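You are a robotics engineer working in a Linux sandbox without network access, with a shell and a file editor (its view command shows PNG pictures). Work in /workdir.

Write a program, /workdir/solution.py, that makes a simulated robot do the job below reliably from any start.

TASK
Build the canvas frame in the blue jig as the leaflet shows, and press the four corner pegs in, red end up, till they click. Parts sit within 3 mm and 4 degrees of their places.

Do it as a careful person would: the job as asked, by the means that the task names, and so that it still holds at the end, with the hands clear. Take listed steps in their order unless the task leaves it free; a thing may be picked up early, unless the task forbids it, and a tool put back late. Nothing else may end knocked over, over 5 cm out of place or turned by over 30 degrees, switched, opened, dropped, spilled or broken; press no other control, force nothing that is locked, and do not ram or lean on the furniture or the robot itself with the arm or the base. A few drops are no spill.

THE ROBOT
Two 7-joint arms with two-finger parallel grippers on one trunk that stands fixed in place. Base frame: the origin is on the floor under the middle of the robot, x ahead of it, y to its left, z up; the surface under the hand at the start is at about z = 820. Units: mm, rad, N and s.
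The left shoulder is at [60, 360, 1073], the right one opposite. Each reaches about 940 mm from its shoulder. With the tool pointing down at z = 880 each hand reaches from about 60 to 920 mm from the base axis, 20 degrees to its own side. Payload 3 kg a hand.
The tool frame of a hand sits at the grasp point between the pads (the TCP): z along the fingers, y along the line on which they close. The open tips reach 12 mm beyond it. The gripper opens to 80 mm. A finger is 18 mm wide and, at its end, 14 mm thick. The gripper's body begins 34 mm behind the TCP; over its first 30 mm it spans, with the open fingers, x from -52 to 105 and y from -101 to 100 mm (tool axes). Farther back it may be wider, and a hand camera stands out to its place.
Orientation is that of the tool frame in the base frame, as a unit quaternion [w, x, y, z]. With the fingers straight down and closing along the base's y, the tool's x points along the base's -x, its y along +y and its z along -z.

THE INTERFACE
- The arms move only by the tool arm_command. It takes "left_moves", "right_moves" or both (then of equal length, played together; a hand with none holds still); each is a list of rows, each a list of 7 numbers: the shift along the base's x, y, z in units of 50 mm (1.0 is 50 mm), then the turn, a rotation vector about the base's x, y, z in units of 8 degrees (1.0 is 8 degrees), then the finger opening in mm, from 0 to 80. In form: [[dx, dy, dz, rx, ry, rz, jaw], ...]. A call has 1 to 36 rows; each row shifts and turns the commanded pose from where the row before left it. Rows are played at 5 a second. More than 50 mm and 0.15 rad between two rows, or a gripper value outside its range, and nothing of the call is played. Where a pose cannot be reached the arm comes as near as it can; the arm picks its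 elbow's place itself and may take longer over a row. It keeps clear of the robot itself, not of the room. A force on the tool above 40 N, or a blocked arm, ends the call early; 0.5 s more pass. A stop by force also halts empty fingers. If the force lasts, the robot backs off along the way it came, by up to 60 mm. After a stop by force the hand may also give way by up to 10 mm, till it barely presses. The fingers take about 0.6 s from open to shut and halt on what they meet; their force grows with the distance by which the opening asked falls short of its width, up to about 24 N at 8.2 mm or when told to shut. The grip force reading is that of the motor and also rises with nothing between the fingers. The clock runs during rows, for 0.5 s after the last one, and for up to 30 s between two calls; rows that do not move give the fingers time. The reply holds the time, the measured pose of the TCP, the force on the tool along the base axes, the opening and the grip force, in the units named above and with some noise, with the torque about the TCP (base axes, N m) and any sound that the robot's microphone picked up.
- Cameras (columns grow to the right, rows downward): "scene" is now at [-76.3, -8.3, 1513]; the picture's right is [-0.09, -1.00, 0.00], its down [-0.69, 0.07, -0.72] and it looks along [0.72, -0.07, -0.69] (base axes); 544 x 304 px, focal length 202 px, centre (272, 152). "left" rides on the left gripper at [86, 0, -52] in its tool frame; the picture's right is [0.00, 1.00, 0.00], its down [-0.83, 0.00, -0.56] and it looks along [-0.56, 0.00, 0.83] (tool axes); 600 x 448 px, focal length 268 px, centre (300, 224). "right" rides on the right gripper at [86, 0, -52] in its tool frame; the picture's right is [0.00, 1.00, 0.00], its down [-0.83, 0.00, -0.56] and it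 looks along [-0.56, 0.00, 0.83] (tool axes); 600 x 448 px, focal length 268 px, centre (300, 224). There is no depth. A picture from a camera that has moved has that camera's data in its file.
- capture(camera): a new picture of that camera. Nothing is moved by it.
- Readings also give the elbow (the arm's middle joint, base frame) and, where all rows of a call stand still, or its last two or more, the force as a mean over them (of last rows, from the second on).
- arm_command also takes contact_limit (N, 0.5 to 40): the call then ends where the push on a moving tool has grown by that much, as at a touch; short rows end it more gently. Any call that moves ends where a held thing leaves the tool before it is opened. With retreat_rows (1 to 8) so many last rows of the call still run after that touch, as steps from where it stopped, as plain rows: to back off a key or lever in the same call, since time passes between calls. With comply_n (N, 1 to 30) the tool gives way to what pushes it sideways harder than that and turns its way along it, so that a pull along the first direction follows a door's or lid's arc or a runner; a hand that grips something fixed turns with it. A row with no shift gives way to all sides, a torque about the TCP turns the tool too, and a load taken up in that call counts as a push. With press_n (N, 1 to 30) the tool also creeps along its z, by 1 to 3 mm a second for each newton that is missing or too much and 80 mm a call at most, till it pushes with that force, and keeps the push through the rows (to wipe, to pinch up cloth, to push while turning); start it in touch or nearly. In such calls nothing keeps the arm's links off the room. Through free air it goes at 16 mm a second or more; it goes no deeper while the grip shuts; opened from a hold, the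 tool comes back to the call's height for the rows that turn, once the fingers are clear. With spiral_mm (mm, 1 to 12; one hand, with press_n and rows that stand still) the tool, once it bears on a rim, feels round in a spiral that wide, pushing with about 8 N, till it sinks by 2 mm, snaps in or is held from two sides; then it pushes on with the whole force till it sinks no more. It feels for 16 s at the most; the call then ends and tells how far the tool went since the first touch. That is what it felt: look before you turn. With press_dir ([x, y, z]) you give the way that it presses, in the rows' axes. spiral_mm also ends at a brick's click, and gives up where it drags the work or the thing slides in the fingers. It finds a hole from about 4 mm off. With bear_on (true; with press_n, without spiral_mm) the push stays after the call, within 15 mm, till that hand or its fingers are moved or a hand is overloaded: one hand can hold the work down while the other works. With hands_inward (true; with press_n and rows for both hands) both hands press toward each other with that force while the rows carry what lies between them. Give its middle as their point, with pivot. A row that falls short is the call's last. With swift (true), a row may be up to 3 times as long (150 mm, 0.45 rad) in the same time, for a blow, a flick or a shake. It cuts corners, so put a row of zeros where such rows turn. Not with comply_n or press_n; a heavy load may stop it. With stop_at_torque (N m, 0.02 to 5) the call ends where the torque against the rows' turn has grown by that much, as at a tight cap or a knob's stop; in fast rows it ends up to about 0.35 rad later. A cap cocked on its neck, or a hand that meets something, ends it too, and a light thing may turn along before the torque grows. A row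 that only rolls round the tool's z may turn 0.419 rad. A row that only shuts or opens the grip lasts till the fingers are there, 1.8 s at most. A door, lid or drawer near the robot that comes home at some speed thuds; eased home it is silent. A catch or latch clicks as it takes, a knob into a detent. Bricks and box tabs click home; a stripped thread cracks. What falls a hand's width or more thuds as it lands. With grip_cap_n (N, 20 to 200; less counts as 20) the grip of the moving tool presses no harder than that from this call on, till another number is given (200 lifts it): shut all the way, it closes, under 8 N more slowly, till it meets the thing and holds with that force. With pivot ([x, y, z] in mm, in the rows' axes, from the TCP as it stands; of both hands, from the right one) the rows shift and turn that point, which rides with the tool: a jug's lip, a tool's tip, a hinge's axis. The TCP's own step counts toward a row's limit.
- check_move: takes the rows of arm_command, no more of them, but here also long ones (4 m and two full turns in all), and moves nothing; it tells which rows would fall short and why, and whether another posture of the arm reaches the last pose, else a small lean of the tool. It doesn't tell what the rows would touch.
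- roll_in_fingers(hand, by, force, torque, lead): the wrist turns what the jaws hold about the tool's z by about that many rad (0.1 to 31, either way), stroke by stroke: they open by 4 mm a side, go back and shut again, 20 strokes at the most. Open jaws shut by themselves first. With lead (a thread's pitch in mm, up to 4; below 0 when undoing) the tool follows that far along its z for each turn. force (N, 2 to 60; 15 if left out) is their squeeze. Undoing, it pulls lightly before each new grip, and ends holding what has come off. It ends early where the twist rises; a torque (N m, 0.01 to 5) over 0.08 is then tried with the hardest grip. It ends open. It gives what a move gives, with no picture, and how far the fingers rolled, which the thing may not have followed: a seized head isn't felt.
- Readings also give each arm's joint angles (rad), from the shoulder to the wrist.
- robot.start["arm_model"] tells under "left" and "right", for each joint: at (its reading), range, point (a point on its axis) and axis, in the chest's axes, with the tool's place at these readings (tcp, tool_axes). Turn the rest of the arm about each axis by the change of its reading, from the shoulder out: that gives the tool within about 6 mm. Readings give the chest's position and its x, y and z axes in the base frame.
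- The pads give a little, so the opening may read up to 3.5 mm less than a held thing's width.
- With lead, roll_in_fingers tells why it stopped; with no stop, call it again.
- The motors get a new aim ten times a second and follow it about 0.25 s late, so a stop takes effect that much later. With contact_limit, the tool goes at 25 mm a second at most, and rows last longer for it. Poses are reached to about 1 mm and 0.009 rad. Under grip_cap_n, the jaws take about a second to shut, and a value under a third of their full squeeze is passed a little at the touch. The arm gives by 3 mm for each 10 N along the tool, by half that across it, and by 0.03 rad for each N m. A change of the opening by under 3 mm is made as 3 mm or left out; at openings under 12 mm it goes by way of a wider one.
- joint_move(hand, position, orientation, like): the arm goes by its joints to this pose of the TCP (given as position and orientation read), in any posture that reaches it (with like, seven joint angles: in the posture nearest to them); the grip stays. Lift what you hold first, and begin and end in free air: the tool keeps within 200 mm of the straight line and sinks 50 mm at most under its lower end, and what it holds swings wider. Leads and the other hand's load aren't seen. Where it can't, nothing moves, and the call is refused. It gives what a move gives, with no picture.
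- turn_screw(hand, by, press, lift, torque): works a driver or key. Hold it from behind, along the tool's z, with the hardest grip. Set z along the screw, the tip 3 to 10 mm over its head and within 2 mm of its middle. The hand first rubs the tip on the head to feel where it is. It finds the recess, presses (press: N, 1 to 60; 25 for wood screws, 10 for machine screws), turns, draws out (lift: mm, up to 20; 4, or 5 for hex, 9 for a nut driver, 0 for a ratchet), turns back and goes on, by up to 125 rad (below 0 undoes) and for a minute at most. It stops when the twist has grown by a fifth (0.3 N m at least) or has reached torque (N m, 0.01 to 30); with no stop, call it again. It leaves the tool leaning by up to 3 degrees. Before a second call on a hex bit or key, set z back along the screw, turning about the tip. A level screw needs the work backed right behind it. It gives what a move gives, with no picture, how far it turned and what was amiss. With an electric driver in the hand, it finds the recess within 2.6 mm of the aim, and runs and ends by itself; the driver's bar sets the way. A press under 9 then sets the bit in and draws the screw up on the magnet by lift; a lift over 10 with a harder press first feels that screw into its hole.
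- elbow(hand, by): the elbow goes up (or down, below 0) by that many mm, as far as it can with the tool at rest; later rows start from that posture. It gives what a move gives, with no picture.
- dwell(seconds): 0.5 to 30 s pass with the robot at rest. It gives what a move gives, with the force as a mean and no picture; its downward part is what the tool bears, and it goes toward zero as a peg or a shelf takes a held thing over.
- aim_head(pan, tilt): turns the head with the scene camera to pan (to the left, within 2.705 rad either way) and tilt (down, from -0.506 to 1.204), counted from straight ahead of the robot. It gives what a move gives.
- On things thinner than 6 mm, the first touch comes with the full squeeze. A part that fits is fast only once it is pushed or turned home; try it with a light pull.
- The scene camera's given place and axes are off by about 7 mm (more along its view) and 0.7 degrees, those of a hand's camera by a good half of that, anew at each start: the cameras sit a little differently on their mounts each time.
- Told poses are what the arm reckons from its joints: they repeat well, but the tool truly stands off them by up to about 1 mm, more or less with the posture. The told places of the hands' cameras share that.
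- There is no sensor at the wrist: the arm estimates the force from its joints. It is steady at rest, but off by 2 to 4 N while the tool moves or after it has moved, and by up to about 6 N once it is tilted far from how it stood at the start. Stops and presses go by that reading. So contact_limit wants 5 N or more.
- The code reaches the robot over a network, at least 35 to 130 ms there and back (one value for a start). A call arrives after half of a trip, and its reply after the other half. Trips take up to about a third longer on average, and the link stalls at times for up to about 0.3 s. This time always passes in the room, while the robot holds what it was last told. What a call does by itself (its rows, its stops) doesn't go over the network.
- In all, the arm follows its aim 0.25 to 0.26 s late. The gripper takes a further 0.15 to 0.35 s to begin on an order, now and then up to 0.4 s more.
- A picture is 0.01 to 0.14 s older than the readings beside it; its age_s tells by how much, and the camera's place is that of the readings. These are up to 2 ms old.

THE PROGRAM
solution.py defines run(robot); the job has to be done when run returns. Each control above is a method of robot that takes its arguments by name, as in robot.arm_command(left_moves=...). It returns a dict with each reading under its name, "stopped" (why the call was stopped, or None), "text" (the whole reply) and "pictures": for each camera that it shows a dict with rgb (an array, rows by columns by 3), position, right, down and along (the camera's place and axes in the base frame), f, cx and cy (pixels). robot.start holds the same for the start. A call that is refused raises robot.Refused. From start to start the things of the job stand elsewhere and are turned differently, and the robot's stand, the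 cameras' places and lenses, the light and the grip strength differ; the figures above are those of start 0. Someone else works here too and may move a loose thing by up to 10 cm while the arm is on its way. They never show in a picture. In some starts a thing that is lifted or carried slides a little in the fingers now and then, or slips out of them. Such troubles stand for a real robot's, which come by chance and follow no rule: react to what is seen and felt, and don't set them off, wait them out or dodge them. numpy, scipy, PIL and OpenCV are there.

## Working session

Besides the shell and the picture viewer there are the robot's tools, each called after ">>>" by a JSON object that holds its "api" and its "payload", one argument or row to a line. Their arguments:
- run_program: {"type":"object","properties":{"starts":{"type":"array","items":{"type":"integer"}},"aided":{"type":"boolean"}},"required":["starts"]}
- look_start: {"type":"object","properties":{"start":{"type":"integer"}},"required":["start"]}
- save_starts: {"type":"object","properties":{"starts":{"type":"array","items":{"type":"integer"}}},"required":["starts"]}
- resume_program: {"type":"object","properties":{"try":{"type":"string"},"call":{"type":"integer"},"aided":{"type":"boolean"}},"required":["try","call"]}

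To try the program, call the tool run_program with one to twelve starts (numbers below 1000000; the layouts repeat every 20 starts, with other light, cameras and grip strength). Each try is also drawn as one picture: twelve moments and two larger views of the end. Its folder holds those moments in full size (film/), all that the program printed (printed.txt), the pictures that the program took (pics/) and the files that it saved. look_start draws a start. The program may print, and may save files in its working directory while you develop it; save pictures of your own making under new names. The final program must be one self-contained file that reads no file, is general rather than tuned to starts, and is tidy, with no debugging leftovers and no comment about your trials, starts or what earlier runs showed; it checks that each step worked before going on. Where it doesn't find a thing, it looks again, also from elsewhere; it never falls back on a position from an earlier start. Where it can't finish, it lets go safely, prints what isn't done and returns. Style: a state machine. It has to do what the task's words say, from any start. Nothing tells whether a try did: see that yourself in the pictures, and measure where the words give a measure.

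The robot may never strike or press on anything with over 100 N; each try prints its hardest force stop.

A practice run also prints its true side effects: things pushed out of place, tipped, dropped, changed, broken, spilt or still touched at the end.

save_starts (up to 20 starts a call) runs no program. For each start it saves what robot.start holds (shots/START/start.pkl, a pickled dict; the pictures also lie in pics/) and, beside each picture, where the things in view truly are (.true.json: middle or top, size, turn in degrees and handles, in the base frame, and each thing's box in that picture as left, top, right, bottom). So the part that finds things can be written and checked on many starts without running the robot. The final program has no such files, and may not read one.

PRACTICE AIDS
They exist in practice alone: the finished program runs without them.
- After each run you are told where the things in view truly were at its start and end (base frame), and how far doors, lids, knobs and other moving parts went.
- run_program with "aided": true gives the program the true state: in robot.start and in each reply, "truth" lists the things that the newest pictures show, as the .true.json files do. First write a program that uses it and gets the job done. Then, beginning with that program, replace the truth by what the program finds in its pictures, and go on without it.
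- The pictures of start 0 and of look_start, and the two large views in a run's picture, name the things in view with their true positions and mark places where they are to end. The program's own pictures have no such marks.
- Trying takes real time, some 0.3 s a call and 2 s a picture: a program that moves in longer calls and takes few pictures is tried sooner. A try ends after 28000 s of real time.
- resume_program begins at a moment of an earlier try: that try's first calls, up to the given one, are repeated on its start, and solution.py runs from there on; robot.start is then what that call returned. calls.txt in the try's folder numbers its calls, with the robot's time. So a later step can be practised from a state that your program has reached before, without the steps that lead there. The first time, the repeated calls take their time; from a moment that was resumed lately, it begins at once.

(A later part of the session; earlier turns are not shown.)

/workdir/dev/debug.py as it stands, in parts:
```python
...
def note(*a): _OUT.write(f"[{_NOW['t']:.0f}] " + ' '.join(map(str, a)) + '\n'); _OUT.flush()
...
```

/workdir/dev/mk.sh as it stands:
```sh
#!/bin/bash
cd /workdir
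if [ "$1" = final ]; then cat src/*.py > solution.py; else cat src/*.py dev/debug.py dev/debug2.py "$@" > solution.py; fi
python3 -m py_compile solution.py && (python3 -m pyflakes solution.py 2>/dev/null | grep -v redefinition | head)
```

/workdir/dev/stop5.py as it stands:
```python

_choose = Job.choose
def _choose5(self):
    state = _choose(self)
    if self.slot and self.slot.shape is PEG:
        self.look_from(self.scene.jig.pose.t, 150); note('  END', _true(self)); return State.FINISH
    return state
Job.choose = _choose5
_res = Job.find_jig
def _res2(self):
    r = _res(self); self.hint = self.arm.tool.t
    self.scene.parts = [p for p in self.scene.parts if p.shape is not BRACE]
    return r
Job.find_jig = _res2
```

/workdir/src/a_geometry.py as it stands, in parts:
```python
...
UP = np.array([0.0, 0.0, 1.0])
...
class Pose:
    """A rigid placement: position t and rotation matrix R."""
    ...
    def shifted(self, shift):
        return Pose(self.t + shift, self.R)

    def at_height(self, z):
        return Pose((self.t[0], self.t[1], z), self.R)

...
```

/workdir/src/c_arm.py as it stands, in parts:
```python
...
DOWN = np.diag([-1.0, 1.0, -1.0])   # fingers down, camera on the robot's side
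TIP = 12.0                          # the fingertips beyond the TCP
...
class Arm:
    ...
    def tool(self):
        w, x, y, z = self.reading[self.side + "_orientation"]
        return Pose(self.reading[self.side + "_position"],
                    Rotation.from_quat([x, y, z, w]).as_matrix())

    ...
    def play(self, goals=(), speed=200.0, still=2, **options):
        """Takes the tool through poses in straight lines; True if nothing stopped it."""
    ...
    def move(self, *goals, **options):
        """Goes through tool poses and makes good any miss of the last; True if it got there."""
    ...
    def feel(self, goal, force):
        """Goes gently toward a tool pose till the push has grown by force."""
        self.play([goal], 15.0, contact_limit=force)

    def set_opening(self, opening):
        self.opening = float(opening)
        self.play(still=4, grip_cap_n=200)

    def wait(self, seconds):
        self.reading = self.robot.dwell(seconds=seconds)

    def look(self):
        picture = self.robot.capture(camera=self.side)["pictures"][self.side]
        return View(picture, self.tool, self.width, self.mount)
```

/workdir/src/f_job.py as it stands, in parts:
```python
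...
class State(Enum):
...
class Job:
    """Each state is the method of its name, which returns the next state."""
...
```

>>> {"api": "resume_program", "payload": {
  "try": "011_start12",
  "call": 116,
  "aided": true
}}

```text
start 12: the program ran to its end; ended at 736 s after 232 calls; force stops 0; side effects: none; picture: runs/017_start12/film.png
truly, at the start (base frame, mm): squaring jig middle [671.0, 0.0, 855.0], turned -90.0 degrees; long frame bar middle [593.0, 268.0, 855.0], turned -90.0 degrees; short frame bar middle [671.0, -190.0, 855.0], turned 0.0 degrees; long frame bar middle [668.0, 268.0, 855.0], turned -90.0 degrees; short frame bar middle [671.0, -340.0, 855.0], turned 0.0 degrees; cross brace middle [671.0, -265.0, 855.0], turned 0.0 degrees; corner peg middle [751.0, 345.0, 860.0], turned -90.0 degrees; corner peg middle [751.0, 293.0, 860.0], turned -90.0 degrees; corner peg middle [751.0, 241.0, 860.0], turned -90.0 degrees; corner peg middle [751.0, 189.0, 860.0], turned -90.0 degrees; sponge middle [623.0, -475.0, 838.0]; tube cap middle [588.0, 421.0, 841.0], turned 91.0 degrees; tube cap middle [636.0, 421.0, 841.0], turned 91.0 degrees; frame parts board middle [671.0, 0.0, 837.0], turned -90.0 degrees; tube cap middle [684.0, 421.0, 841.0], turned 91.0 degrees; paint tube middle [588.0, 492.0, 831.0], turned 91.0 degrees
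truly, at the end (base frame, mm): squaring jig middle [671.0, 0.0, 855.0], turned -90.0 degrees; long frame bar middle [597.0, 0.0, 861.0], turned -90.0 degrees; short frame bar middle [671.0, -190.0, 855.0], turned 0.0 degrees; long frame bar middle [745.0, 0.0, 861.0], turned -90.0 degrees; short frame bar middle [671.0, -340.0, 855.0], turned 0.0 degrees; cross brace middle [671.0, -284.0, 859.0], turned 179.0 degrees; corner peg middle [751.0, 345.0, 860.0], turned -90.0 degrees; corner peg middle [751.0, 293.0, 860.0], turned -90.0 degrees; corner peg middle [751.0, 241.0, 860.0], turned -90.0 degrees; corner peg middle [751.0, 189.0, 860.0], turned -90.0 degrees; tube cap middle [588.0, 421.0, 841.0], turned 91.0 degrees; paint tube middle [588.0, 492.0, 831.0], turned 91.0 degrees; sponge middle [623.0, -475.0, 838.0]; tube cap middle [636.0, 421.0, 841.0], turned 91.0 degrees; paint tube middle [636.0, 492.0, 831.0], turned 91.0 degrees; paint rag middle [621.0, -598.0, 821.0], its own corners [[553.0, -524.0, 821.0], [549.0, -662.0, 821.0], [687.0, -670.0, 821.0], [690.0, -532.0, 821.0]], 100% lying open
truly, parts that move: studio bench spare tubes drawer slides from 0 (shut) to 523 (open) mm: 0 at the start, 0 to 0 on the way, 0 at the end
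Stopping: the cross brace would not go in.
Not done: cross brace, left short bar, right short bar, far right peg, near right peg, far left peg, near left peg.
```

```bash
cd /workdir; cut -c1-170 runs/017*/out.txt | grep -v "sight\|ALL" | head -70; dev/mk.sh dev/_r0.py dev/stop5.py
```

```text
[163] SEARCH cross brace r #3 pic0
[168]   follow True short [  -0.3 -190.     4.5] y-0.2 t0.6 m0.83 | sh[   0 -190    4]y0t0
[168]   discover True cross [  -0.6 -225.3    8.7] y16.4 t89.9 m0.83 | cr[   0 -225    8]y0t90
[168]   nothing more True []
[168] APPROACH cross brace r #7 pic2
[184]   follow True cross [  -0.  -225.4    9.2] y-128.4 t90.6 m0.87 | cr[   0 -225    8]y0t90
[185]   follow True cross [   0.  -225.3    8.5] y-174.3 t90.5 m0.87 | cr[   0 -225    8]y0t90
[185] GRASP cross brace r #11 pic4
[191]   grip LIFT [-15.  19.   0.] up 1 w 18.0 17.1 yaw 0 lean 1
[191] LIFT cross brace r #14 pic4
[192]   held True m0.81 [0.1 0.2 0.8] [ 0.6 -0.2  0.2] w 17.1 | err[-0.  -0.2  0.4] t90
[192] CARRY cross brace r #16 pic5
[200]   carried cross [   0.2 -260.8   37.6] y-165.7 t89.7 aside [  -0.9 -260.     6.9] yaw 180 lean 0
[200] SET_DOWN cross brace r #17 pic5
[200]   held True m0.61 [-0.4  0.   0.5] [0.  0.3 0. ] w 17.1 | err[-0.1 -0.8 -1.1] t89
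[206]   lowered [  -0.7 -260.     7.1] miss [-0.3 -0.  -2.7] [ 0.2  0.3 -0.1] F [0.1, -2.0, 5.7] | cr[   0 -260    8]y-180t90
[206] RELEASE cross brace r #19 pic6
[210]   follow True cross [  -0.4 -261.     7.7] y6.2 t91.5 m0.80 | cr[  -1 -260    8]y-180t90
[210] APPROACH cross brace r #23 pic7
[210] SHOVE cross brace r #23 pic7
[225]   shoved False cross [  -0.4 -261.     7.7] y6.2 t91.5 [ -0.  -29.7  13.8] at [  -0.5 -234.6   20. ]
[225] SEARCH cross brace r #27 pic7
[230]   refound [672.    1.2 851.3] -0.23056087454922253 ['far long bar', 'near long bar']
[230]   follow True short [  -0.7 -190.7    3.2] y-0.3 t0.6 m0.94 | sh[  -1 -191    4]y0t0
[230]   follow True short [  -1.4 -341.3    2.9] y-0.2 t0.8 m0.87 | sh[  -1 -341    4]y0t0
[230]   discover True cross [  -1.7 -287.2    6.9] y114.5 t89.9 m0.80 | cr[  -2 -287    8]y180t90
[230]   nothing more True []
[230] APPROACH cross brace r #31 pic9
[246]   follow True cross [  -1.5 -287.7    7.9] y-30.0 t90.2 m0.85 | cr[  -2 -287    8]y180t90
[248]   follow True cross [  -1.5 -287.6    7.8] y-72.7 t90.0 m0.86 | cr[  -2 -287    8]y180t90
[248] GRASP cross brace r #35 pic11
[253]   grip LIFT [15. 11.  0.] up 1 w 18.0 17.4 yaw -1 lean 0
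[253] LIFT cross brace r #38 pic11
[255]   held True m0.78 [ 0.  -0.1  0.5] [-0.2 -0.1 -0.1] w 17.4 | err[-0.  -0.6 -0.3] t90
[255] CARRY cross brace r #40 pic12
[263]   carried cross [  -1.5 -275.8   36.9] y-73.0 t89.9 aside [  -2.  -276.3    6.6] yaw 179 lean 0
[263] SET_DOWN cross brace r #41 pic12
[263]   held True m0.70 [-0.1  0.1  0.3] [ 0.1  0.7 -0.2] w 17.4 | err[-0.5  0.2 -1.3] t90
[266]   lowered [  -0.7 -275.9    6.9] miss [-1.2 -0.4 -2.8] [ 0.1  0.4 -0.2] F [0.9, -0.7, 1.3] | cr[  -1 -275    8]y0t90
[266] RELEASE cross brace r #43 pic13
[269]   follow True cross [  -0.8 -275.8    7.8] y109.1 t90.1 m0.77 | cr[  -1 -275    8]y0t90
[269] APPROACH cross brace r #46 pic14
[269] SHOVE cross brace r #46 pic14
[284]   shoved False cross [  -0.8 -275.8    7.8] y109.1 t90.1 [-0.  30.  13.1] at [  -0.9 -301.9   20.8]
[284] SEARCH cross brace r #50 pic14
[290]   follow True short [  -0.6 -191.     3.5] y-0.3 t0.6 m0.91 | sh[  -1 -191    4]y0t0
[290]   follow True short [  -1.5 -341.1    4.1] y-0.3 t0.2 m0.92 | sh[  -1 -341    4]y0t0
[290]   discover True cross [  -0.7 -251.1    7.6] y-158.9 t90.1 m0.81 | cr[  -1 -251    8]y0t90
[290]   nothing more True []
[290] APPROACH cross brace r #54 pic16
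[302]   follow True cross [  -0.7 -251.3    8.6] y138.8 t90.6 m0.90 | cr[  -1 -251    8]y0t90
[304]   follow True cross [  -0.7 -251.2    7.7] y177.7 t90.4 m0.83 | cr[  -1 -251    8]y0t90
[304] GRASP cross brace r #58 pic18
[310]   grip LIFT [-15.  11.   0.] up 1 w 18.0 17.4 yaw -1 lean 0
[310] LIFT cross brace r #61 pic18
[311]   held True m0.83 [ 0.1  0.  -0.1] [-0.2  0.2 -0.1] w 17.4 | err[ 0.   0.3 -0.1] t90
[311] CARRY cross brace r #63 pic19
[319]   carried cross [  -1.1 -262.    38.2] y-120.5 t89.8 aside [  -1.9 -261.3    6.6] yaw 179 lean 1
[319] SET_DOWN cross brace r #64 pic19
[319]   held True m0.73 [-0.4  0.   0.6] [-0.3  0.2  0. ] w 17.4 | err[-0.4  0.2 -1.1] t90
[322]   lowered [  -0.3 -261.1    6.8] miss [-1.6 -0.2 -2.8] [ 0.1  0.1 -0.1] F [-0.5, -1.0, -1.2] | cr[   0 -261    8]y-180t90
[322] RELEASE cross brace r #66 pic20
[326]   follow True cross [  -0.  -261.2    7.6] y16.8 t90.4 m0.79 | cr[   0 -261    8]y-180t90
[326] APPROACH cross brace r #69 pic21
[326] SHOVE cross brace r #69 pic21
[340]   shoved False cross [  -0.  -261.2    7.6] y16.8 t90.4 [ -0.1 -29.9  13.2] at [   0.  -235.1   20.4]
[340] SEARCH cross brace r #73 pic21
[346]   follow True short [  -0.6 -191.2    3.8] y-0.3 t0.4 m0.93 | sh[  -1 -191    4]y0t0
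[346]   follow True short [  -1.4 -341.3    3.9] y-0.3 t0.4 m0.90 | sh[  -1 -341    4]y0t0
[346]   discover True cross [   0.1 -286.2    7.9] y-149.8 t89.9 m0.77 | cr[   0 -286    8]y180t90
```

>>> {"api": "resume_program", "payload": {
  "try": "014_start0",
  "call": 122,
  "aided": true
}}

```text
start 0: the program ran to its end; ended at 627 s after 89 calls; force stops 2, the hardest at 40 N; side effects: none; picture: runs/018_start0/film.png
truly, at the start (base frame, mm): squaring jig middle [621.0, -50.0, 855.0], turned -90.0 degrees; long frame bar middle [543.0, 218.0, 855.0], turned -90.0 degrees; short frame bar middle [621.0, -240.0, 855.0], turned 0.0 degrees; long frame bar middle [618.0, 218.0, 855.0], turned -90.0 degrees; short frame bar middle [621.0, -390.0, 855.0], turned 0.0 degrees; cross brace middle [621.0, -315.0, 855.0], turned 0.0 degrees; corner peg middle [701.0, 295.0, 860.0], turned -90.0 degrees; corner peg middle [701.0, 243.0, 860.0], turned -90.0 degrees; corner peg middle [701.0, 191.0, 860.0], turned -90.0 degrees; corner peg middle [701.0, 139.0, 860.0], turned -90.0 degrees; filbert brush middle [948.0, 203.0, 964.0], turned 126.0 degrees; muller middle [773.0, 335.0, 872.0], turned -90.0 degrees; round brush middle [938.0, 165.0, 934.0], turned -162.0 degrees; glaze cup middle [843.0, 245.0, 863.0], turned -90.0 degrees; rinsing jar middle [843.0, 135.0, 870.0], turned -90.0 degrees; tube cap middle [634.0, 371.0, 841.0], turned 91.0 degrees
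truly, at the end (base frame, mm): squaring jig middle [621.0, -50.0, 855.0], turned -90.0 degrees; long frame bar middle [547.0, -50.0, 861.0], turned -90.0 degrees; short frame bar middle [620.0, -283.0, 855.0], turned -4.0 degrees; long frame bar middle [695.0, -50.0, 861.0], turned -90.0 degrees; short frame bar middle [621.0, -390.0, 855.0], turned 0.0 degrees; cross brace middle [611.0, -215.0, 855.0], turned 1.0 degrees; corner peg middle [701.0, 191.0, 860.0], turned -90.0 degrees; corner peg middle [701.0, 139.0, 860.0], turned -90.0 degrees; paint tube middle [538.0, 442.0, 831.0], turned 91.0 degrees; tube cap middle [538.0, 371.0, 841.0], turned 91.0 degrees; sponge middle [573.0, -525.0, 838.0]; paint tube middle [586.0, 442.0, 831.0], turned 91.0 degrees; tube cap middle [586.0, 371.0, 841.0], turned 91.0 degrees; paint tube middle [634.0, 442.0, 831.0], turned 91.0 degrees; tube cap middle [634.0, 371.0, 841.0], turned 91.0 degrees; paint rag middle [571.0, -648.0, 821.0], its own corners [[503.0, -574.0, 821.0], [499.0, -712.0, 821.0], [637.0, -720.0, 821.0], [640.0, -582.0, 821.0]], 100% lying open
Stopping: the cross brace would not go in.
Not done: cross brace, left short bar, right short bar, far right peg, near right peg, far left peg, near left peg.
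```

```bash
cd /workdir; cut -c1-170 runs/018*/out.txt | grep -v "sight\|ALL" | head -60
```

```text
[226] SEARCH cross brace r #3 pic0
[231]   follow True short [   0.3 -190.2    3.4] y-0.0 t0.7 m0.71 | sh[   0 -191    5]y0t0
[231]   discover True cross [ -10.  -158.8   10.5] y179.7 t132.5 m0.80 | cr[ -10 -160   12]y-1t133
[231]   nothing more True []
[231] APPROACH cross brace r #7 pic2
[231] SHOVE cross brace r #7 pic2
[256]   shoved True short [   0.3 -190.2    3.4] y-0.0 t0.7 [  0.1 -44.   -0. ] at [   0.3 -190.2   24.6]
[256] SEARCH cross brace r #11 pic2
[261]   discover True cross [  -9.7 -165.2    3.7] y-179.2 t179.4 m0.88 | cr[ -10 -166    5]y1t180
[261]   discover True short [  -0.4 -233.2    3.8] y176.6 t0.4 m0.92 | sh[  -1 -234    5]y-4t0
[261]   nothing more True []
[261] APPROACH cross brace r #15 pic4
[261] SEARCH cross brace r #15 pic4
[293]   follow True short [  -0.6 -233.1    3.9] y176.5 t0.8 m0.90 | sh[  -1 -234    5]y-4t0
[293]   discover True cross [  -9.9 -165.3    3.4] y-179.3 t179.5 m0.87 | cr[ -10 -166    5]y1t180
[293]   nothing more True []
[293] APPROACH cross brace r #19 pic6
[293] SEARCH cross brace r #19 pic6
[312]   follow True short [  -0.5 -233.     4. ] y176.5 t0.5 m0.91 | sh[  -1 -234    5]y-4t0
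[312]   discover True cross [  -9.8 -165.3    3.6] y-179.2 t179.5 m0.87 | cr[ -10 -166    5]y1t180
[312]   nothing more True []
[312] APPROACH cross brace r #23 pic8
[312] SEARCH cross brace r #23 pic8
[330]   follow True short [  -0.6 -232.9    4.1] y176.5 t0.7 m0.91 | sh[  -1 -234    5]y-4t0
[330]   discover True cross [ -10.  -165.2    3.9] y-179.2 t179.5 m0.88 | cr[ -10 -166    5]y1t180
[330]   nothing more True []
[330] APPROACH cross brace r #27 pic10
[330] SEARCH cross brace r #27 pic10
[348]   follow True short [  -0.5 -233.1    3.9] y176.5 t0.9 m0.89 | sh[  -1 -234    5]y-4t0
[348]   discover True cross [  -9.7 -165.3    3.3] y-179.3 t179.5 m0.87 | cr[ -10 -166    5]y1t180
[348]   nothing more True []
[348] APPROACH cross brace r #31 pic12
[348] SEARCH cross brace r #31 pic12
[366]   follow True short [  -0.6 -233.2    3.9] y176.5 t0.7 m0.91 | sh[  -1 -234    5]y-4t0
[366]   discover True cross [  -9.9 -165.4    3.4] y-179.3 t179.5 m0.89 | cr[ -10 -166    5]y1t180
[366]   nothing more True []
[366] APPROACH cross brace r #35 pic14
[366] SEARCH cross brace r #35 pic14
[384]   follow True short [  -0.7 -233.1    4.2] y176.5 t0.7 m0.91 | sh[  -1 -234    5]y-4t0
[384]   discover True cross [  -9.9 -165.4    3.7] y-179.2 t179.4 m0.88 | cr[ -10 -166    5]y1t180
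[384]   nothing more True []
[384] APPROACH cross brace r #39 pic16
[384] SEARCH cross brace r #39 pic16
[402]   follow True short [  -0.6 -233.1    4.2] y176.5 t0.8 m0.91 | sh[  -1 -234    5]y-4t0
[402]   discover True cross [  -9.9 -165.4    3.6] y-179.2 t179.3 m0.87 | cr[ -10 -166    5]y1t180
[402]   nothing more True []
[402] APPROACH cross brace r #43 pic18
[402] SEARCH cross brace r #43 pic18
[421]   follow True short [  -0.5 -233.2    3.8] y176.5 t0.8 m0.91 | sh[  -1 -234    5]y-4t0
[421]   discover True cross [  -9.7 -165.3    3.3] y-179.3 t179.4 m0.87 | cr[ -10 -166    5]y1t180
[421]   nothing more True []
[421] APPROACH cross brace r #47 pic20
[421] SEARCH cross brace r #47 pic20
[441]   follow True short [  -0.5 -233.     3.9] y176.5 t0.8 m0.91 | sh[  -1 -234    5]y-4t0
[441]   discover True cross [  -9.8 -165.2    3.4] y-179.3 t179.5 m0.88 | cr[ -10 -166    5]y1t180
[441]   nothing more True []
[441] APPROACH cross brace r #51 pic22
[441] SEARCH cross brace r #51 pic22
[459]   follow True short [  -0.7 -232.8    4.3] y176.5 t0.9 m0.90 | sh[  -1 -234    5]y-4t0
[459]   discover True cross [  -9.9 -165.1    3.6] y-179.2 t179.2 m0.86 | cr[ -10 -166    5]y1t180
```

```bash
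cd /workdir; grep -B3 -A3 "passed its limit" runs/014_start0/out.txt | cut -c1-170; cat > dev/_x.py <<'E'

def _exp(self):
    arm = self.arms[1]; J = np.array([621, -50, 850.2])
    def truth():
        arm.look()
        T = [t for t in _NOW['truth'] if t['name'] == 'short frame bar' or t['name'] == 'cross brace']
        note('   ', *[(t['name'][:5], np.round(np.array(t['centre']) - J).tolist(), t['yaw'], t['tilt']) for t in T])
        return {(t['name'][:5] + ('2' if t['centre'][1] < -360 else '')): t for t in T}
    arm.set_opening(0)
    arm.move(arm.tool.at_height(J[2] + 80)); arm.move(Pose(J + (0, -260, 90), DOWN))
    def tip(name, way, half_w, overlap, path, label):
        t = truth()[name]; p = np.array(t['centre']); side = 60 < t['tilt'] < 120
        w, h = (9, 2 * half_w) if side else (half_w, 18)
        top = Pose((p[0], p[1] + way * (w + 14 - overlap), J[2] - 6 + h + TIP), DOWN)
        arm.move(top.shifted(25 * UP)); arm.feel(top.shifted(-3 * UP), 6)
        z0 = arm.tool.t[2] - top.t[2]; start = arm.tool
        arm.play([start.shifted(np.array([0, way * f, -d])) for f, d in path], 10)
        note(label, 'z0', round(z0, 1), arm.reading['right_force'], arm.reading['stopped'])
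        arm.move(arm.tool.shifted(np.array([0, way * 10, 5])), speed=30)
        arm.move(arm.tool.shifted(60 * UP), speed=80); truth()
    P = [(0, 1.5), (9, 1.5), (12, 10.5)]
    tip('short2', 1, 16, 4, P, 'flat short')
    tip('short2', 1, 16, 2.5, [(0, 1.5), (8, 1.5), (8, 12)], 'short again')
    return State.END
Job.find_jig = _exp
E
dev/mk.sh dev/_x.py; grep -n "capture" runs/018_start0/calls.txt | sed -n '40,52p'
```

```text
[71]   follow True long  [ -3.4 267.9   3.5] y90.2 t0.6 m0.77 | lo[ -3 267   5]y-90t0
[73]   follow True long  [ -3.4 267.9   3.4] y90.1 t0.9 m0.75 | lo[ -3 267   5]y-90t0
[73] GRASP far long bar l #38 pic18
[78]    call 41 stopped in row 1 (left hand): the force on the tool passed its limit a
[78]   grip LIFT [-50.5   0.   13.2] up 2 w 73.7 80.1 yaw 0 lean 1
[78] LIFT far long bar l #41 pic18
[80]   held True m0.82 [-0.3 -0.2  1.2] [-0.1  0.9 -0.2] w 73.2 | err[-0.4  0.5 -1.2] t0
--
[179]   follow True long  [-76.2  93.6  19.8] y90.2 t5.1 m0.84 | lo[-76  93  21]y-90t5
[181]   follow True long  [-76.3  93.6  19.7] y90.3 t5.1 m0.80 | lo[-76  93  21]y-90t5
[181] GRASP near long bar l #94 pic36
[186]    call 97 stopped in row 1 (left hand): the force on the tool passed its limit a
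[186]   grip LIFT [-50.5   0.   13.2] up 2 w 73.7 73.2 yaw 0 lean 5
[186] LIFT near long bar l #97 pic36
[187]   held True m0.76 [ 0.2 -0.1  4.6] [-0.   0.4  0.1] w 72.9 | err[-0.6  0.3 -1.6] t5
101:101 189.8 s capture
103:103 191.6 s capture
109:109 199.7 s capture
112:112 207.7 s capture
114:114 209.4 s capture
119:119 216.8 s capture
123:123 224.1 s capture
124:124 224.3 s capture
127:127 228.2 s capture
129:129 231.0 s capture
135:135 258.8 s capture
137:137 261.3 s capture
139:139 290.6 s capture
```

>>> {"api": "resume_program", "payload": {
  "try": "014_start0",
  "call": 122,
  "aided": true
}}

```text
start 0: the program ran to its end; ended at 252 s after 20 calls; force stops 0; side effects: none; picture: runs/019_start0/film.png
truly, at the start (base frame, mm): squaring jig middle [621.0, -50.0, 855.0], turned -90.0 degrees; long frame bar middle [543.0, 218.0, 855.0], turned -90.0 degrees; short frame bar middle [621.0, -240.0, 855.0], turned 0.0 degrees; long frame bar middle [618.0, 218.0, 855.0], turned -90.0 degrees; short frame bar middle [621.0, -390.0, 855.0], turned 0.0 degrees; cross brace middle [621.0, -315.0, 855.0], turned 0.0 degrees; corner peg middle [701.0, 295.0, 860.0], turned -90.0 degrees; corner peg middle [701.0, 243.0, 860.0], turned -90.0 degrees; corner peg middle [701.0, 191.0, 860.0], turned -90.0 degrees; corner peg middle [701.0, 139.0, 860.0], turned -90.0 degrees; filbert brush middle [948.0, 203.0, 964.0], turned 126.0 degrees; muller middle [773.0, 335.0, 872.0], turned -90.0 degrees; round brush middle [938.0, 165.0, 934.0], turned -162.0 degrees; glaze cup middle [843.0, 245.0, 863.0], turned -90.0 degrees; rinsing jar middle [843.0, 135.0, 870.0], turned -90.0 degrees; tube cap middle [634.0, 371.0, 841.0], turned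 91.0 degrees
truly, at the end (base frame, mm): squaring jig middle [621.0, -50.0, 855.0], turned -90.0 degrees; long frame bar middle [547.0, -50.0, 861.0], turned -90.0 degrees; short frame bar middle [621.0, -240.0, 855.0], turned 0.0 degrees; long frame bar middle [695.0, -50.0, 861.0], turned -90.0 degrees; short frame bar middle [621.0, -364.0, 855.0], turned 0.0 degrees; cross brace middle [611.0, -209.0, 862.0], turned -1.0 degrees; corner peg middle [701.0, 191.0, 860.0], turned -90.0 degrees; corner peg middle [701.0, 139.0, 860.0], turned -90.0 degrees; sponge middle [573.0, -525.0, 838.0]; paint tube middle [538.0, 442.0, 831.0], turned 91.0 degrees; tube cap middle [538.0, 371.0, 841.0], turned 91.0 degrees; canvas frame leaflet middle [840.0, -187.0, 963.0], turned -89.0 degrees; paint tube middle [586.0, 442.0, 831.0], turned 91.0 degrees; tube cap middle [586.0, 371.0, 841.0], turned 91.0 degrees; paint tube middle [634.0, 442.0, 831.0], turned 91.0 degrees; tube cap middle [634.0, 371.0, 841.0], turned 91.0 degrees
truly, parts that move: studio bench spare tubes drawer slides from 0 (shut) to 523 (open) mm: 0 at the start, 0 to 0 on the way, 0 at the end
Not done: far long bar, near long bar, cross brace, left short bar, right short bar, far right peg, near right peg, far left peg, near left peg.
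```

```bash
cd /workdir; cut -c1-200 runs/019*/out.txt
```

```text
[230]     ('short', [0.0, -190.0, 5.0], 0.0, 0) ('short', [0.0, -340.0, 5.0], 0.0, 0) ('cross', [-10.0, -159.0, 12.0], -1.0, 133)
[237] flat short z0 2.7 [-1.6, 1.4, 0.5] None
[240]     ('short', [0.0, -190.0, 5.0], 0.0, 0) ('short', [0.0, -326.0, 12.0], 0.0, 90) ('cross', [-10.0, -159.0, 12.0], -1.0, 133)
[240]     ('short', [0.0, -190.0, 5.0], 0.0, 0) ('short', [0.0, -326.0, 12.0], 0.0, 90) ('cross', [-10.0, -159.0, 12.0], -1.0, 133)
[248] short again z0 2.6 [-4.7, 7.1, 21.6] None
[252]     ('short', [0.0, -190.0, 5.0], 0.0, 0) ('short', [0.0, -314.0, 5.0], 0.0, 180) ('cross', [-10.0, -159.0, 12.0], -1.0, 133)
[252] PRINT Not done: far long bar, near long bar, cross brace, left short bar, right short bar, far right peg, near right peg, far left peg, near left peg.
[252] WALL 23:56:51 45 cpu 1 {'capture': 5, 'arm_command': 39}
```

```bash
cd /workdir; python3 - <<'E'
s=open('dev/_x.py').read()
a=s.index("    P = [")
s=s[:a]+'''    P = [(0, 1.5), (9, 1.5), (12, 10.5)]
    for way, ov in [(1, 5.5), (1, 5.5), (-1, 2.5), (-1, 4), (1, 4), (1, 2.5), (-1, 7), (-1, 7), (1, 1.5), (1, 1.5)]:
        tip('short2', way, 16, ov, P, f'way {way} overlap {ov}')
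    return State.END
Job.find_jig = _exp
'''
s=s.replace("t['centre'][1] < -360","t['centre'][1] < -290").replace("""        note('   ', *[(t['name'][:5], np.round(np.array(t['centre']) - J).tolist(), t['yaw'], t['tilt']) for t in T])
""","").replace("; truth()\n","; t2 = truth()[name]; note('    ', t['tilt'], '->', t2['tilt'], np.array(t2['centre']) - p, t2['yaw'])\n")
open('dev/_x.py','w').write(s)
E
dev/mk.sh dev/_x.py
```

```text
(no output)
```

>>> {"api": "resume_program", "payload": {
  "try": "014_start0",
  "call": 122,
  "aided": true
}}

```text
start 0: the program ran to its end; ended at 341 s after 77 calls; force stops 0; side effects: none; picture: runs/020_start0/film.png
truly, at the start (base frame, mm): squaring jig middle [621.0, -50.0, 855.0], turned -90.0 degrees; long frame bar middle [543.0, 218.0, 855.0], turned -90.0 degrees; short frame bar middle [621.0, -240.0, 855.0], turned 0.0 degrees; long frame bar middle [618.0, 218.0, 855.0], turned -90.0 degrees; short frame bar middle [621.0, -390.0, 855.0], turned 0.0 degrees; cross brace middle [621.0, -315.0, 855.0], turned 0.0 degrees; corner peg middle [701.0, 295.0, 860.0], turned -90.0 degrees; corner peg middle [701.0, 243.0, 860.0], turned -90.0 degrees; corner peg middle [701.0, 191.0, 860.0], turned -90.0 degrees; corner peg middle [701.0, 139.0, 860.0], turned -90.0 degrees; filbert brush middle [948.0, 203.0, 964.0], turned 126.0 degrees; muller middle [773.0, 335.0, 872.0], turned -90.0 degrees; round brush middle [938.0, 165.0, 934.0], turned -162.0 degrees; glaze cup middle [843.0, 245.0, 863.0], turned -90.0 degrees; rinsing jar middle [843.0, 135.0, 870.0], turned -90.0 degrees; tube cap middle [634.0, 371.0, 841.0], turned 91.0 degrees
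truly, at the end (base frame, mm): squaring jig middle [621.0, -50.0, 855.0], turned -90.0 degrees; long frame bar middle [547.0, -50.0, 861.0], turned -90.0 degrees; short frame bar middle [621.0, -240.0, 855.0], turned 0.0 degrees; long frame bar middle [695.0, -50.0, 861.0], turned -90.0 degrees; short frame bar middle [623.0, -374.0, 855.0], turned 0.0 degrees; cross brace middle [611.0, -209.0, 862.0], turned -1.0 degrees; corner peg middle [701.0, 191.0, 860.0], turned -90.0 degrees; corner peg middle [701.0, 139.0, 860.0], turned -90.0 degrees; sponge middle [573.0, -525.0, 838.0]; paint tube middle [538.0, 442.0, 831.0], turned 91.0 degrees; canvas frame leaflet middle [840.0, -187.0, 963.0], turned -89.0 degrees; tube cap middle [538.0, 371.0, 841.0], turned 91.0 degrees; paint tube middle [586.0, 442.0, 831.0], turned 91.0 degrees; tube cap middle [586.0, 371.0, 841.0], turned 91.0 degrees; frame parts board middle [621.0, -50.0, 837.0], turned -90.0 degrees; paint tube middle [634.0, 442.0, 831.0], turned 91.0 degrees
truly, parts that move: studio bench spare tubes drawer slides from 0 (shut) to 523 (open) mm: 0 at the start, 0 to 0 on the way, 0 at the end; hair dryer power switch turns from 0 (shut) to 50 (open) degrees: -0 at the start, -0 to -0 on the way, -0 at the end
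Not done: far long bar, near long bar, cross brace, left short bar, right short bar, far right peg, near right peg, far left peg, near left peg.
```

```bash
cd /workdir; cut -c1-200 runs/020*/out.txt; cat > dev/_y.py <<'E'

def _exp(self):
    arm = self.arms[0]
    def show(label): note(label, arm.tool.t, arm.width, arm.reading['left_force'], arm.reading['stopped'])
    show('start'); goal = arm.tool.shifted(-20 * UP)
    arm.feel(goal, 10); show('felt'); note(goal.t)
    arm.set_opening(0); show('shut'); note(arm.reading['text'][-700:])
    arm.wait(1); show('wait')
    return State.END
Job.find_jig = _exp
E
dev/mk.sh dev/_y.py
```

```text
[237] way 1 overlap 5.5 z0 2.7 [-1.4, 0.3, 0.1] None
[240]      0 -> 90 [0. 6. 7.] -2.0
[248] way 1 overlap 5.5 z0 2.7 [-4.8, 5.1, 20.4] None
[252]      90 -> 180 [ 0. 13. -7.] 0.0
[260] way -1 overlap 2.5 z0 2.6 [-1.3, 0.3, -0.4] None
[263]      180 -> 180 [ 0. -1.  0.] 0.0
[271] way -1 overlap 4 z0 2.8 [-0.6, -0.4, 0.4] None
[274]      180 -> 180 [3. 8. 0.] -5.0
[282] way 1 overlap 4 z0 2.7 [-1.2, 0.0, -0.1] None
[285]      180 -> 90 [ 0. 15.  7.] -1.0
[292] way 1 overlap 2.5 z0 2.6 [-1.5, -0.3, -0.9] None
[296]      90 -> 0 [ 0.  3. -7.] 0.0
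[303] way -1 overlap 7 z0 2.6 [-0.9, -0.2, 0.0] None
[306]      0 -> 90 [-1. -6.  7.] 1.0
[314] way -1 overlap 7 z0 2.6 [-5.0, -4.7, 19.1] None
[318]      90 -> 180 [  0. -11.  -7.] 0.0
[326] way 1 overlap 1.5 z0 2.7 [-0.8, 0.5, 0.0] None
[330]      180 -> 180 [-1. -6.  0.] -3.0
[337] way 1 overlap 1.5 z0 2.6 [-0.6, -0.6, 0.5] None
[340]      180 -> 180 [ 1. -5.  0.] 0.0
[340] PRINT Not done: far long bar, near long bar, cross brace, left short bar, right short bar, far right peg, near right peg, far left peg, near left peg.
[340] WALL 23:58:26 177 cpu 1 {'capture': 18, 'arm_command': 158}
```

>>> {"api": "resume_program", "payload": {
  "try": "014_start0",
  "call": 39
}}

```text
start 0: the program ran to its end; ended at 81 s after 5 calls; force stops 0; side effects: strainer long1 is still touched; picture: runs/021_start0/film.png
truly, at the start (base frame, mm): squaring jig middle [621.0, -50.0, 855.0], turned -90.0 degrees; long frame bar middle [543.0, 218.0, 855.0], turned -90.0 degrees; short frame bar middle [621.0, -240.0, 855.0], turned 0.0 degrees; long frame bar middle [618.0, 218.0, 855.0], turned -90.0 degrees; short frame bar middle [621.0, -390.0, 855.0], turned 0.0 degrees; cross brace middle [621.0, -315.0, 855.0], turned 0.0 degrees; corner peg middle [701.0, 295.0, 860.0], turned -90.0 degrees; corner peg middle [701.0, 243.0, 860.0], turned -90.0 degrees; corner peg middle [701.0, 191.0, 860.0], turned -90.0 degrees; corner peg middle [701.0, 139.0, 860.0], turned -90.0 degrees; filbert brush middle [948.0, 203.0, 964.0], turned 126.0 degrees; muller middle [773.0, 335.0, 872.0], turned -90.0 degrees; round brush middle [938.0, 165.0, 934.0], turned -162.0 degrees; glaze cup middle [843.0, 245.0, 863.0], turned -90.0 degrees; rinsing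 jar middle [843.0, 135.0, 870.0], turned -90.0 degrees; tube cap middle [634.0, 371.0, 841.0], turned 91.0 degrees
truly, at the end (base frame, mm): squaring jig middle [621.0, -50.0, 855.0], turned -90.0 degrees; long frame bar middle [543.0, 218.0, 855.0], turned -90.0 degrees; short frame bar middle [621.0, -240.0, 855.0], turned 0.0 degrees; long frame bar middle [618.0, 217.0, 855.0], turned -90.0 degrees; short frame bar middle [621.0, -390.0, 855.0], turned 0.0 degrees; cross brace middle [621.0, -315.0, 855.0], turned 0.0 degrees; corner peg middle [701.0, 295.0, 860.0], turned -90.0 degrees; corner peg middle [701.0, 243.0, 860.0], turned -90.0 degrees; corner peg middle [701.0, 191.0, 860.0], turned -90.0 degrees; corner peg middle [701.0, 139.0, 860.0], turned -90.0 degrees; type board middle [634.0, 135.0, 725.0], turned 0.0 degrees; frame parts board middle [621.0, -50.0, 837.0], turned -90.0 degrees; rinsing jar middle [843.0, 135.0, 870.0], turned -90.0 degrees; muller middle [773.0, 335.0, 872.0], turned -90.0 degrees; glaze cup middle [843.0, 245.0, 863.0], turned -90.0 degrees; sponge middle [573.0, -525.0, 838.0]
Not done: far long bar, near long bar, cross brace, left short bar, right short bar, far right peg, near right peg, far left peg, near left peg.
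```

```bash
cd /workdir; cut -c1-400 runs/021*/out.txt
```

```text
[0] start [617.2 167.5 886.5] 80.1 [0.3, -0.7, 0.8] None
[77] felt [617.8 167.8 866.9] 80.1 [1.6, -1.3, 0.7] None
[77] [617.2 167.5 866.5]
[79] shut [617.6 167.6 866.9] 73.2 [0.5, -1.0, 3.4] None
[79] er_width: 73.2
left_grip_force: 23.7
left_joint angles: [0.182, 0.417, 0.152, 2.082, -0.112, 0.637, 0.41]
left_elbow: [257.2, 311.0, 1329.0]
right_position: [430.3, -469.9, 1042.3]
right_orientation: [0.0, -0.002, 1.0, -0.001]
right_force: [-0.7, 0.8, -0.5]
right_mean force: [-0.67, 0.81, -0.57]
right_wrist_torque: [-0.25, -0.25, -0.18]
right_gripper_width: 80.1
right_grip_force: 0.0
right_joint angles: [-0.211, -0.464, -0.075, 2.618, -0.042, 0.986, -0.258]
right_elbow: [-7.9, -352.1, 1392.0]
left joints allow a turn about the tool's z of: [4.538, -2.443]
chest position: [-0.0, 0.0, 1073.0]
chest axes: [[1.0, 0.0, 0.0001], [0.0, 1.0, 0.0], [-0.0001, 0.0, 1.0]]
head pan, tilt: [-0.094, 0.766]
[81] wait [617.6 167.6 866.9] 73.2 [1.4, -1.2, 2.5] None
[81] PRINT Not done: far long bar, near long bar, cross brace, left short bar, right short bar, far right peg, near right peg, far left peg, near left peg.
[81] WALL 00:02:27 91 cpu 0 {'capture': 2, 'arm_command': 9, 'dwell': 4}
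```

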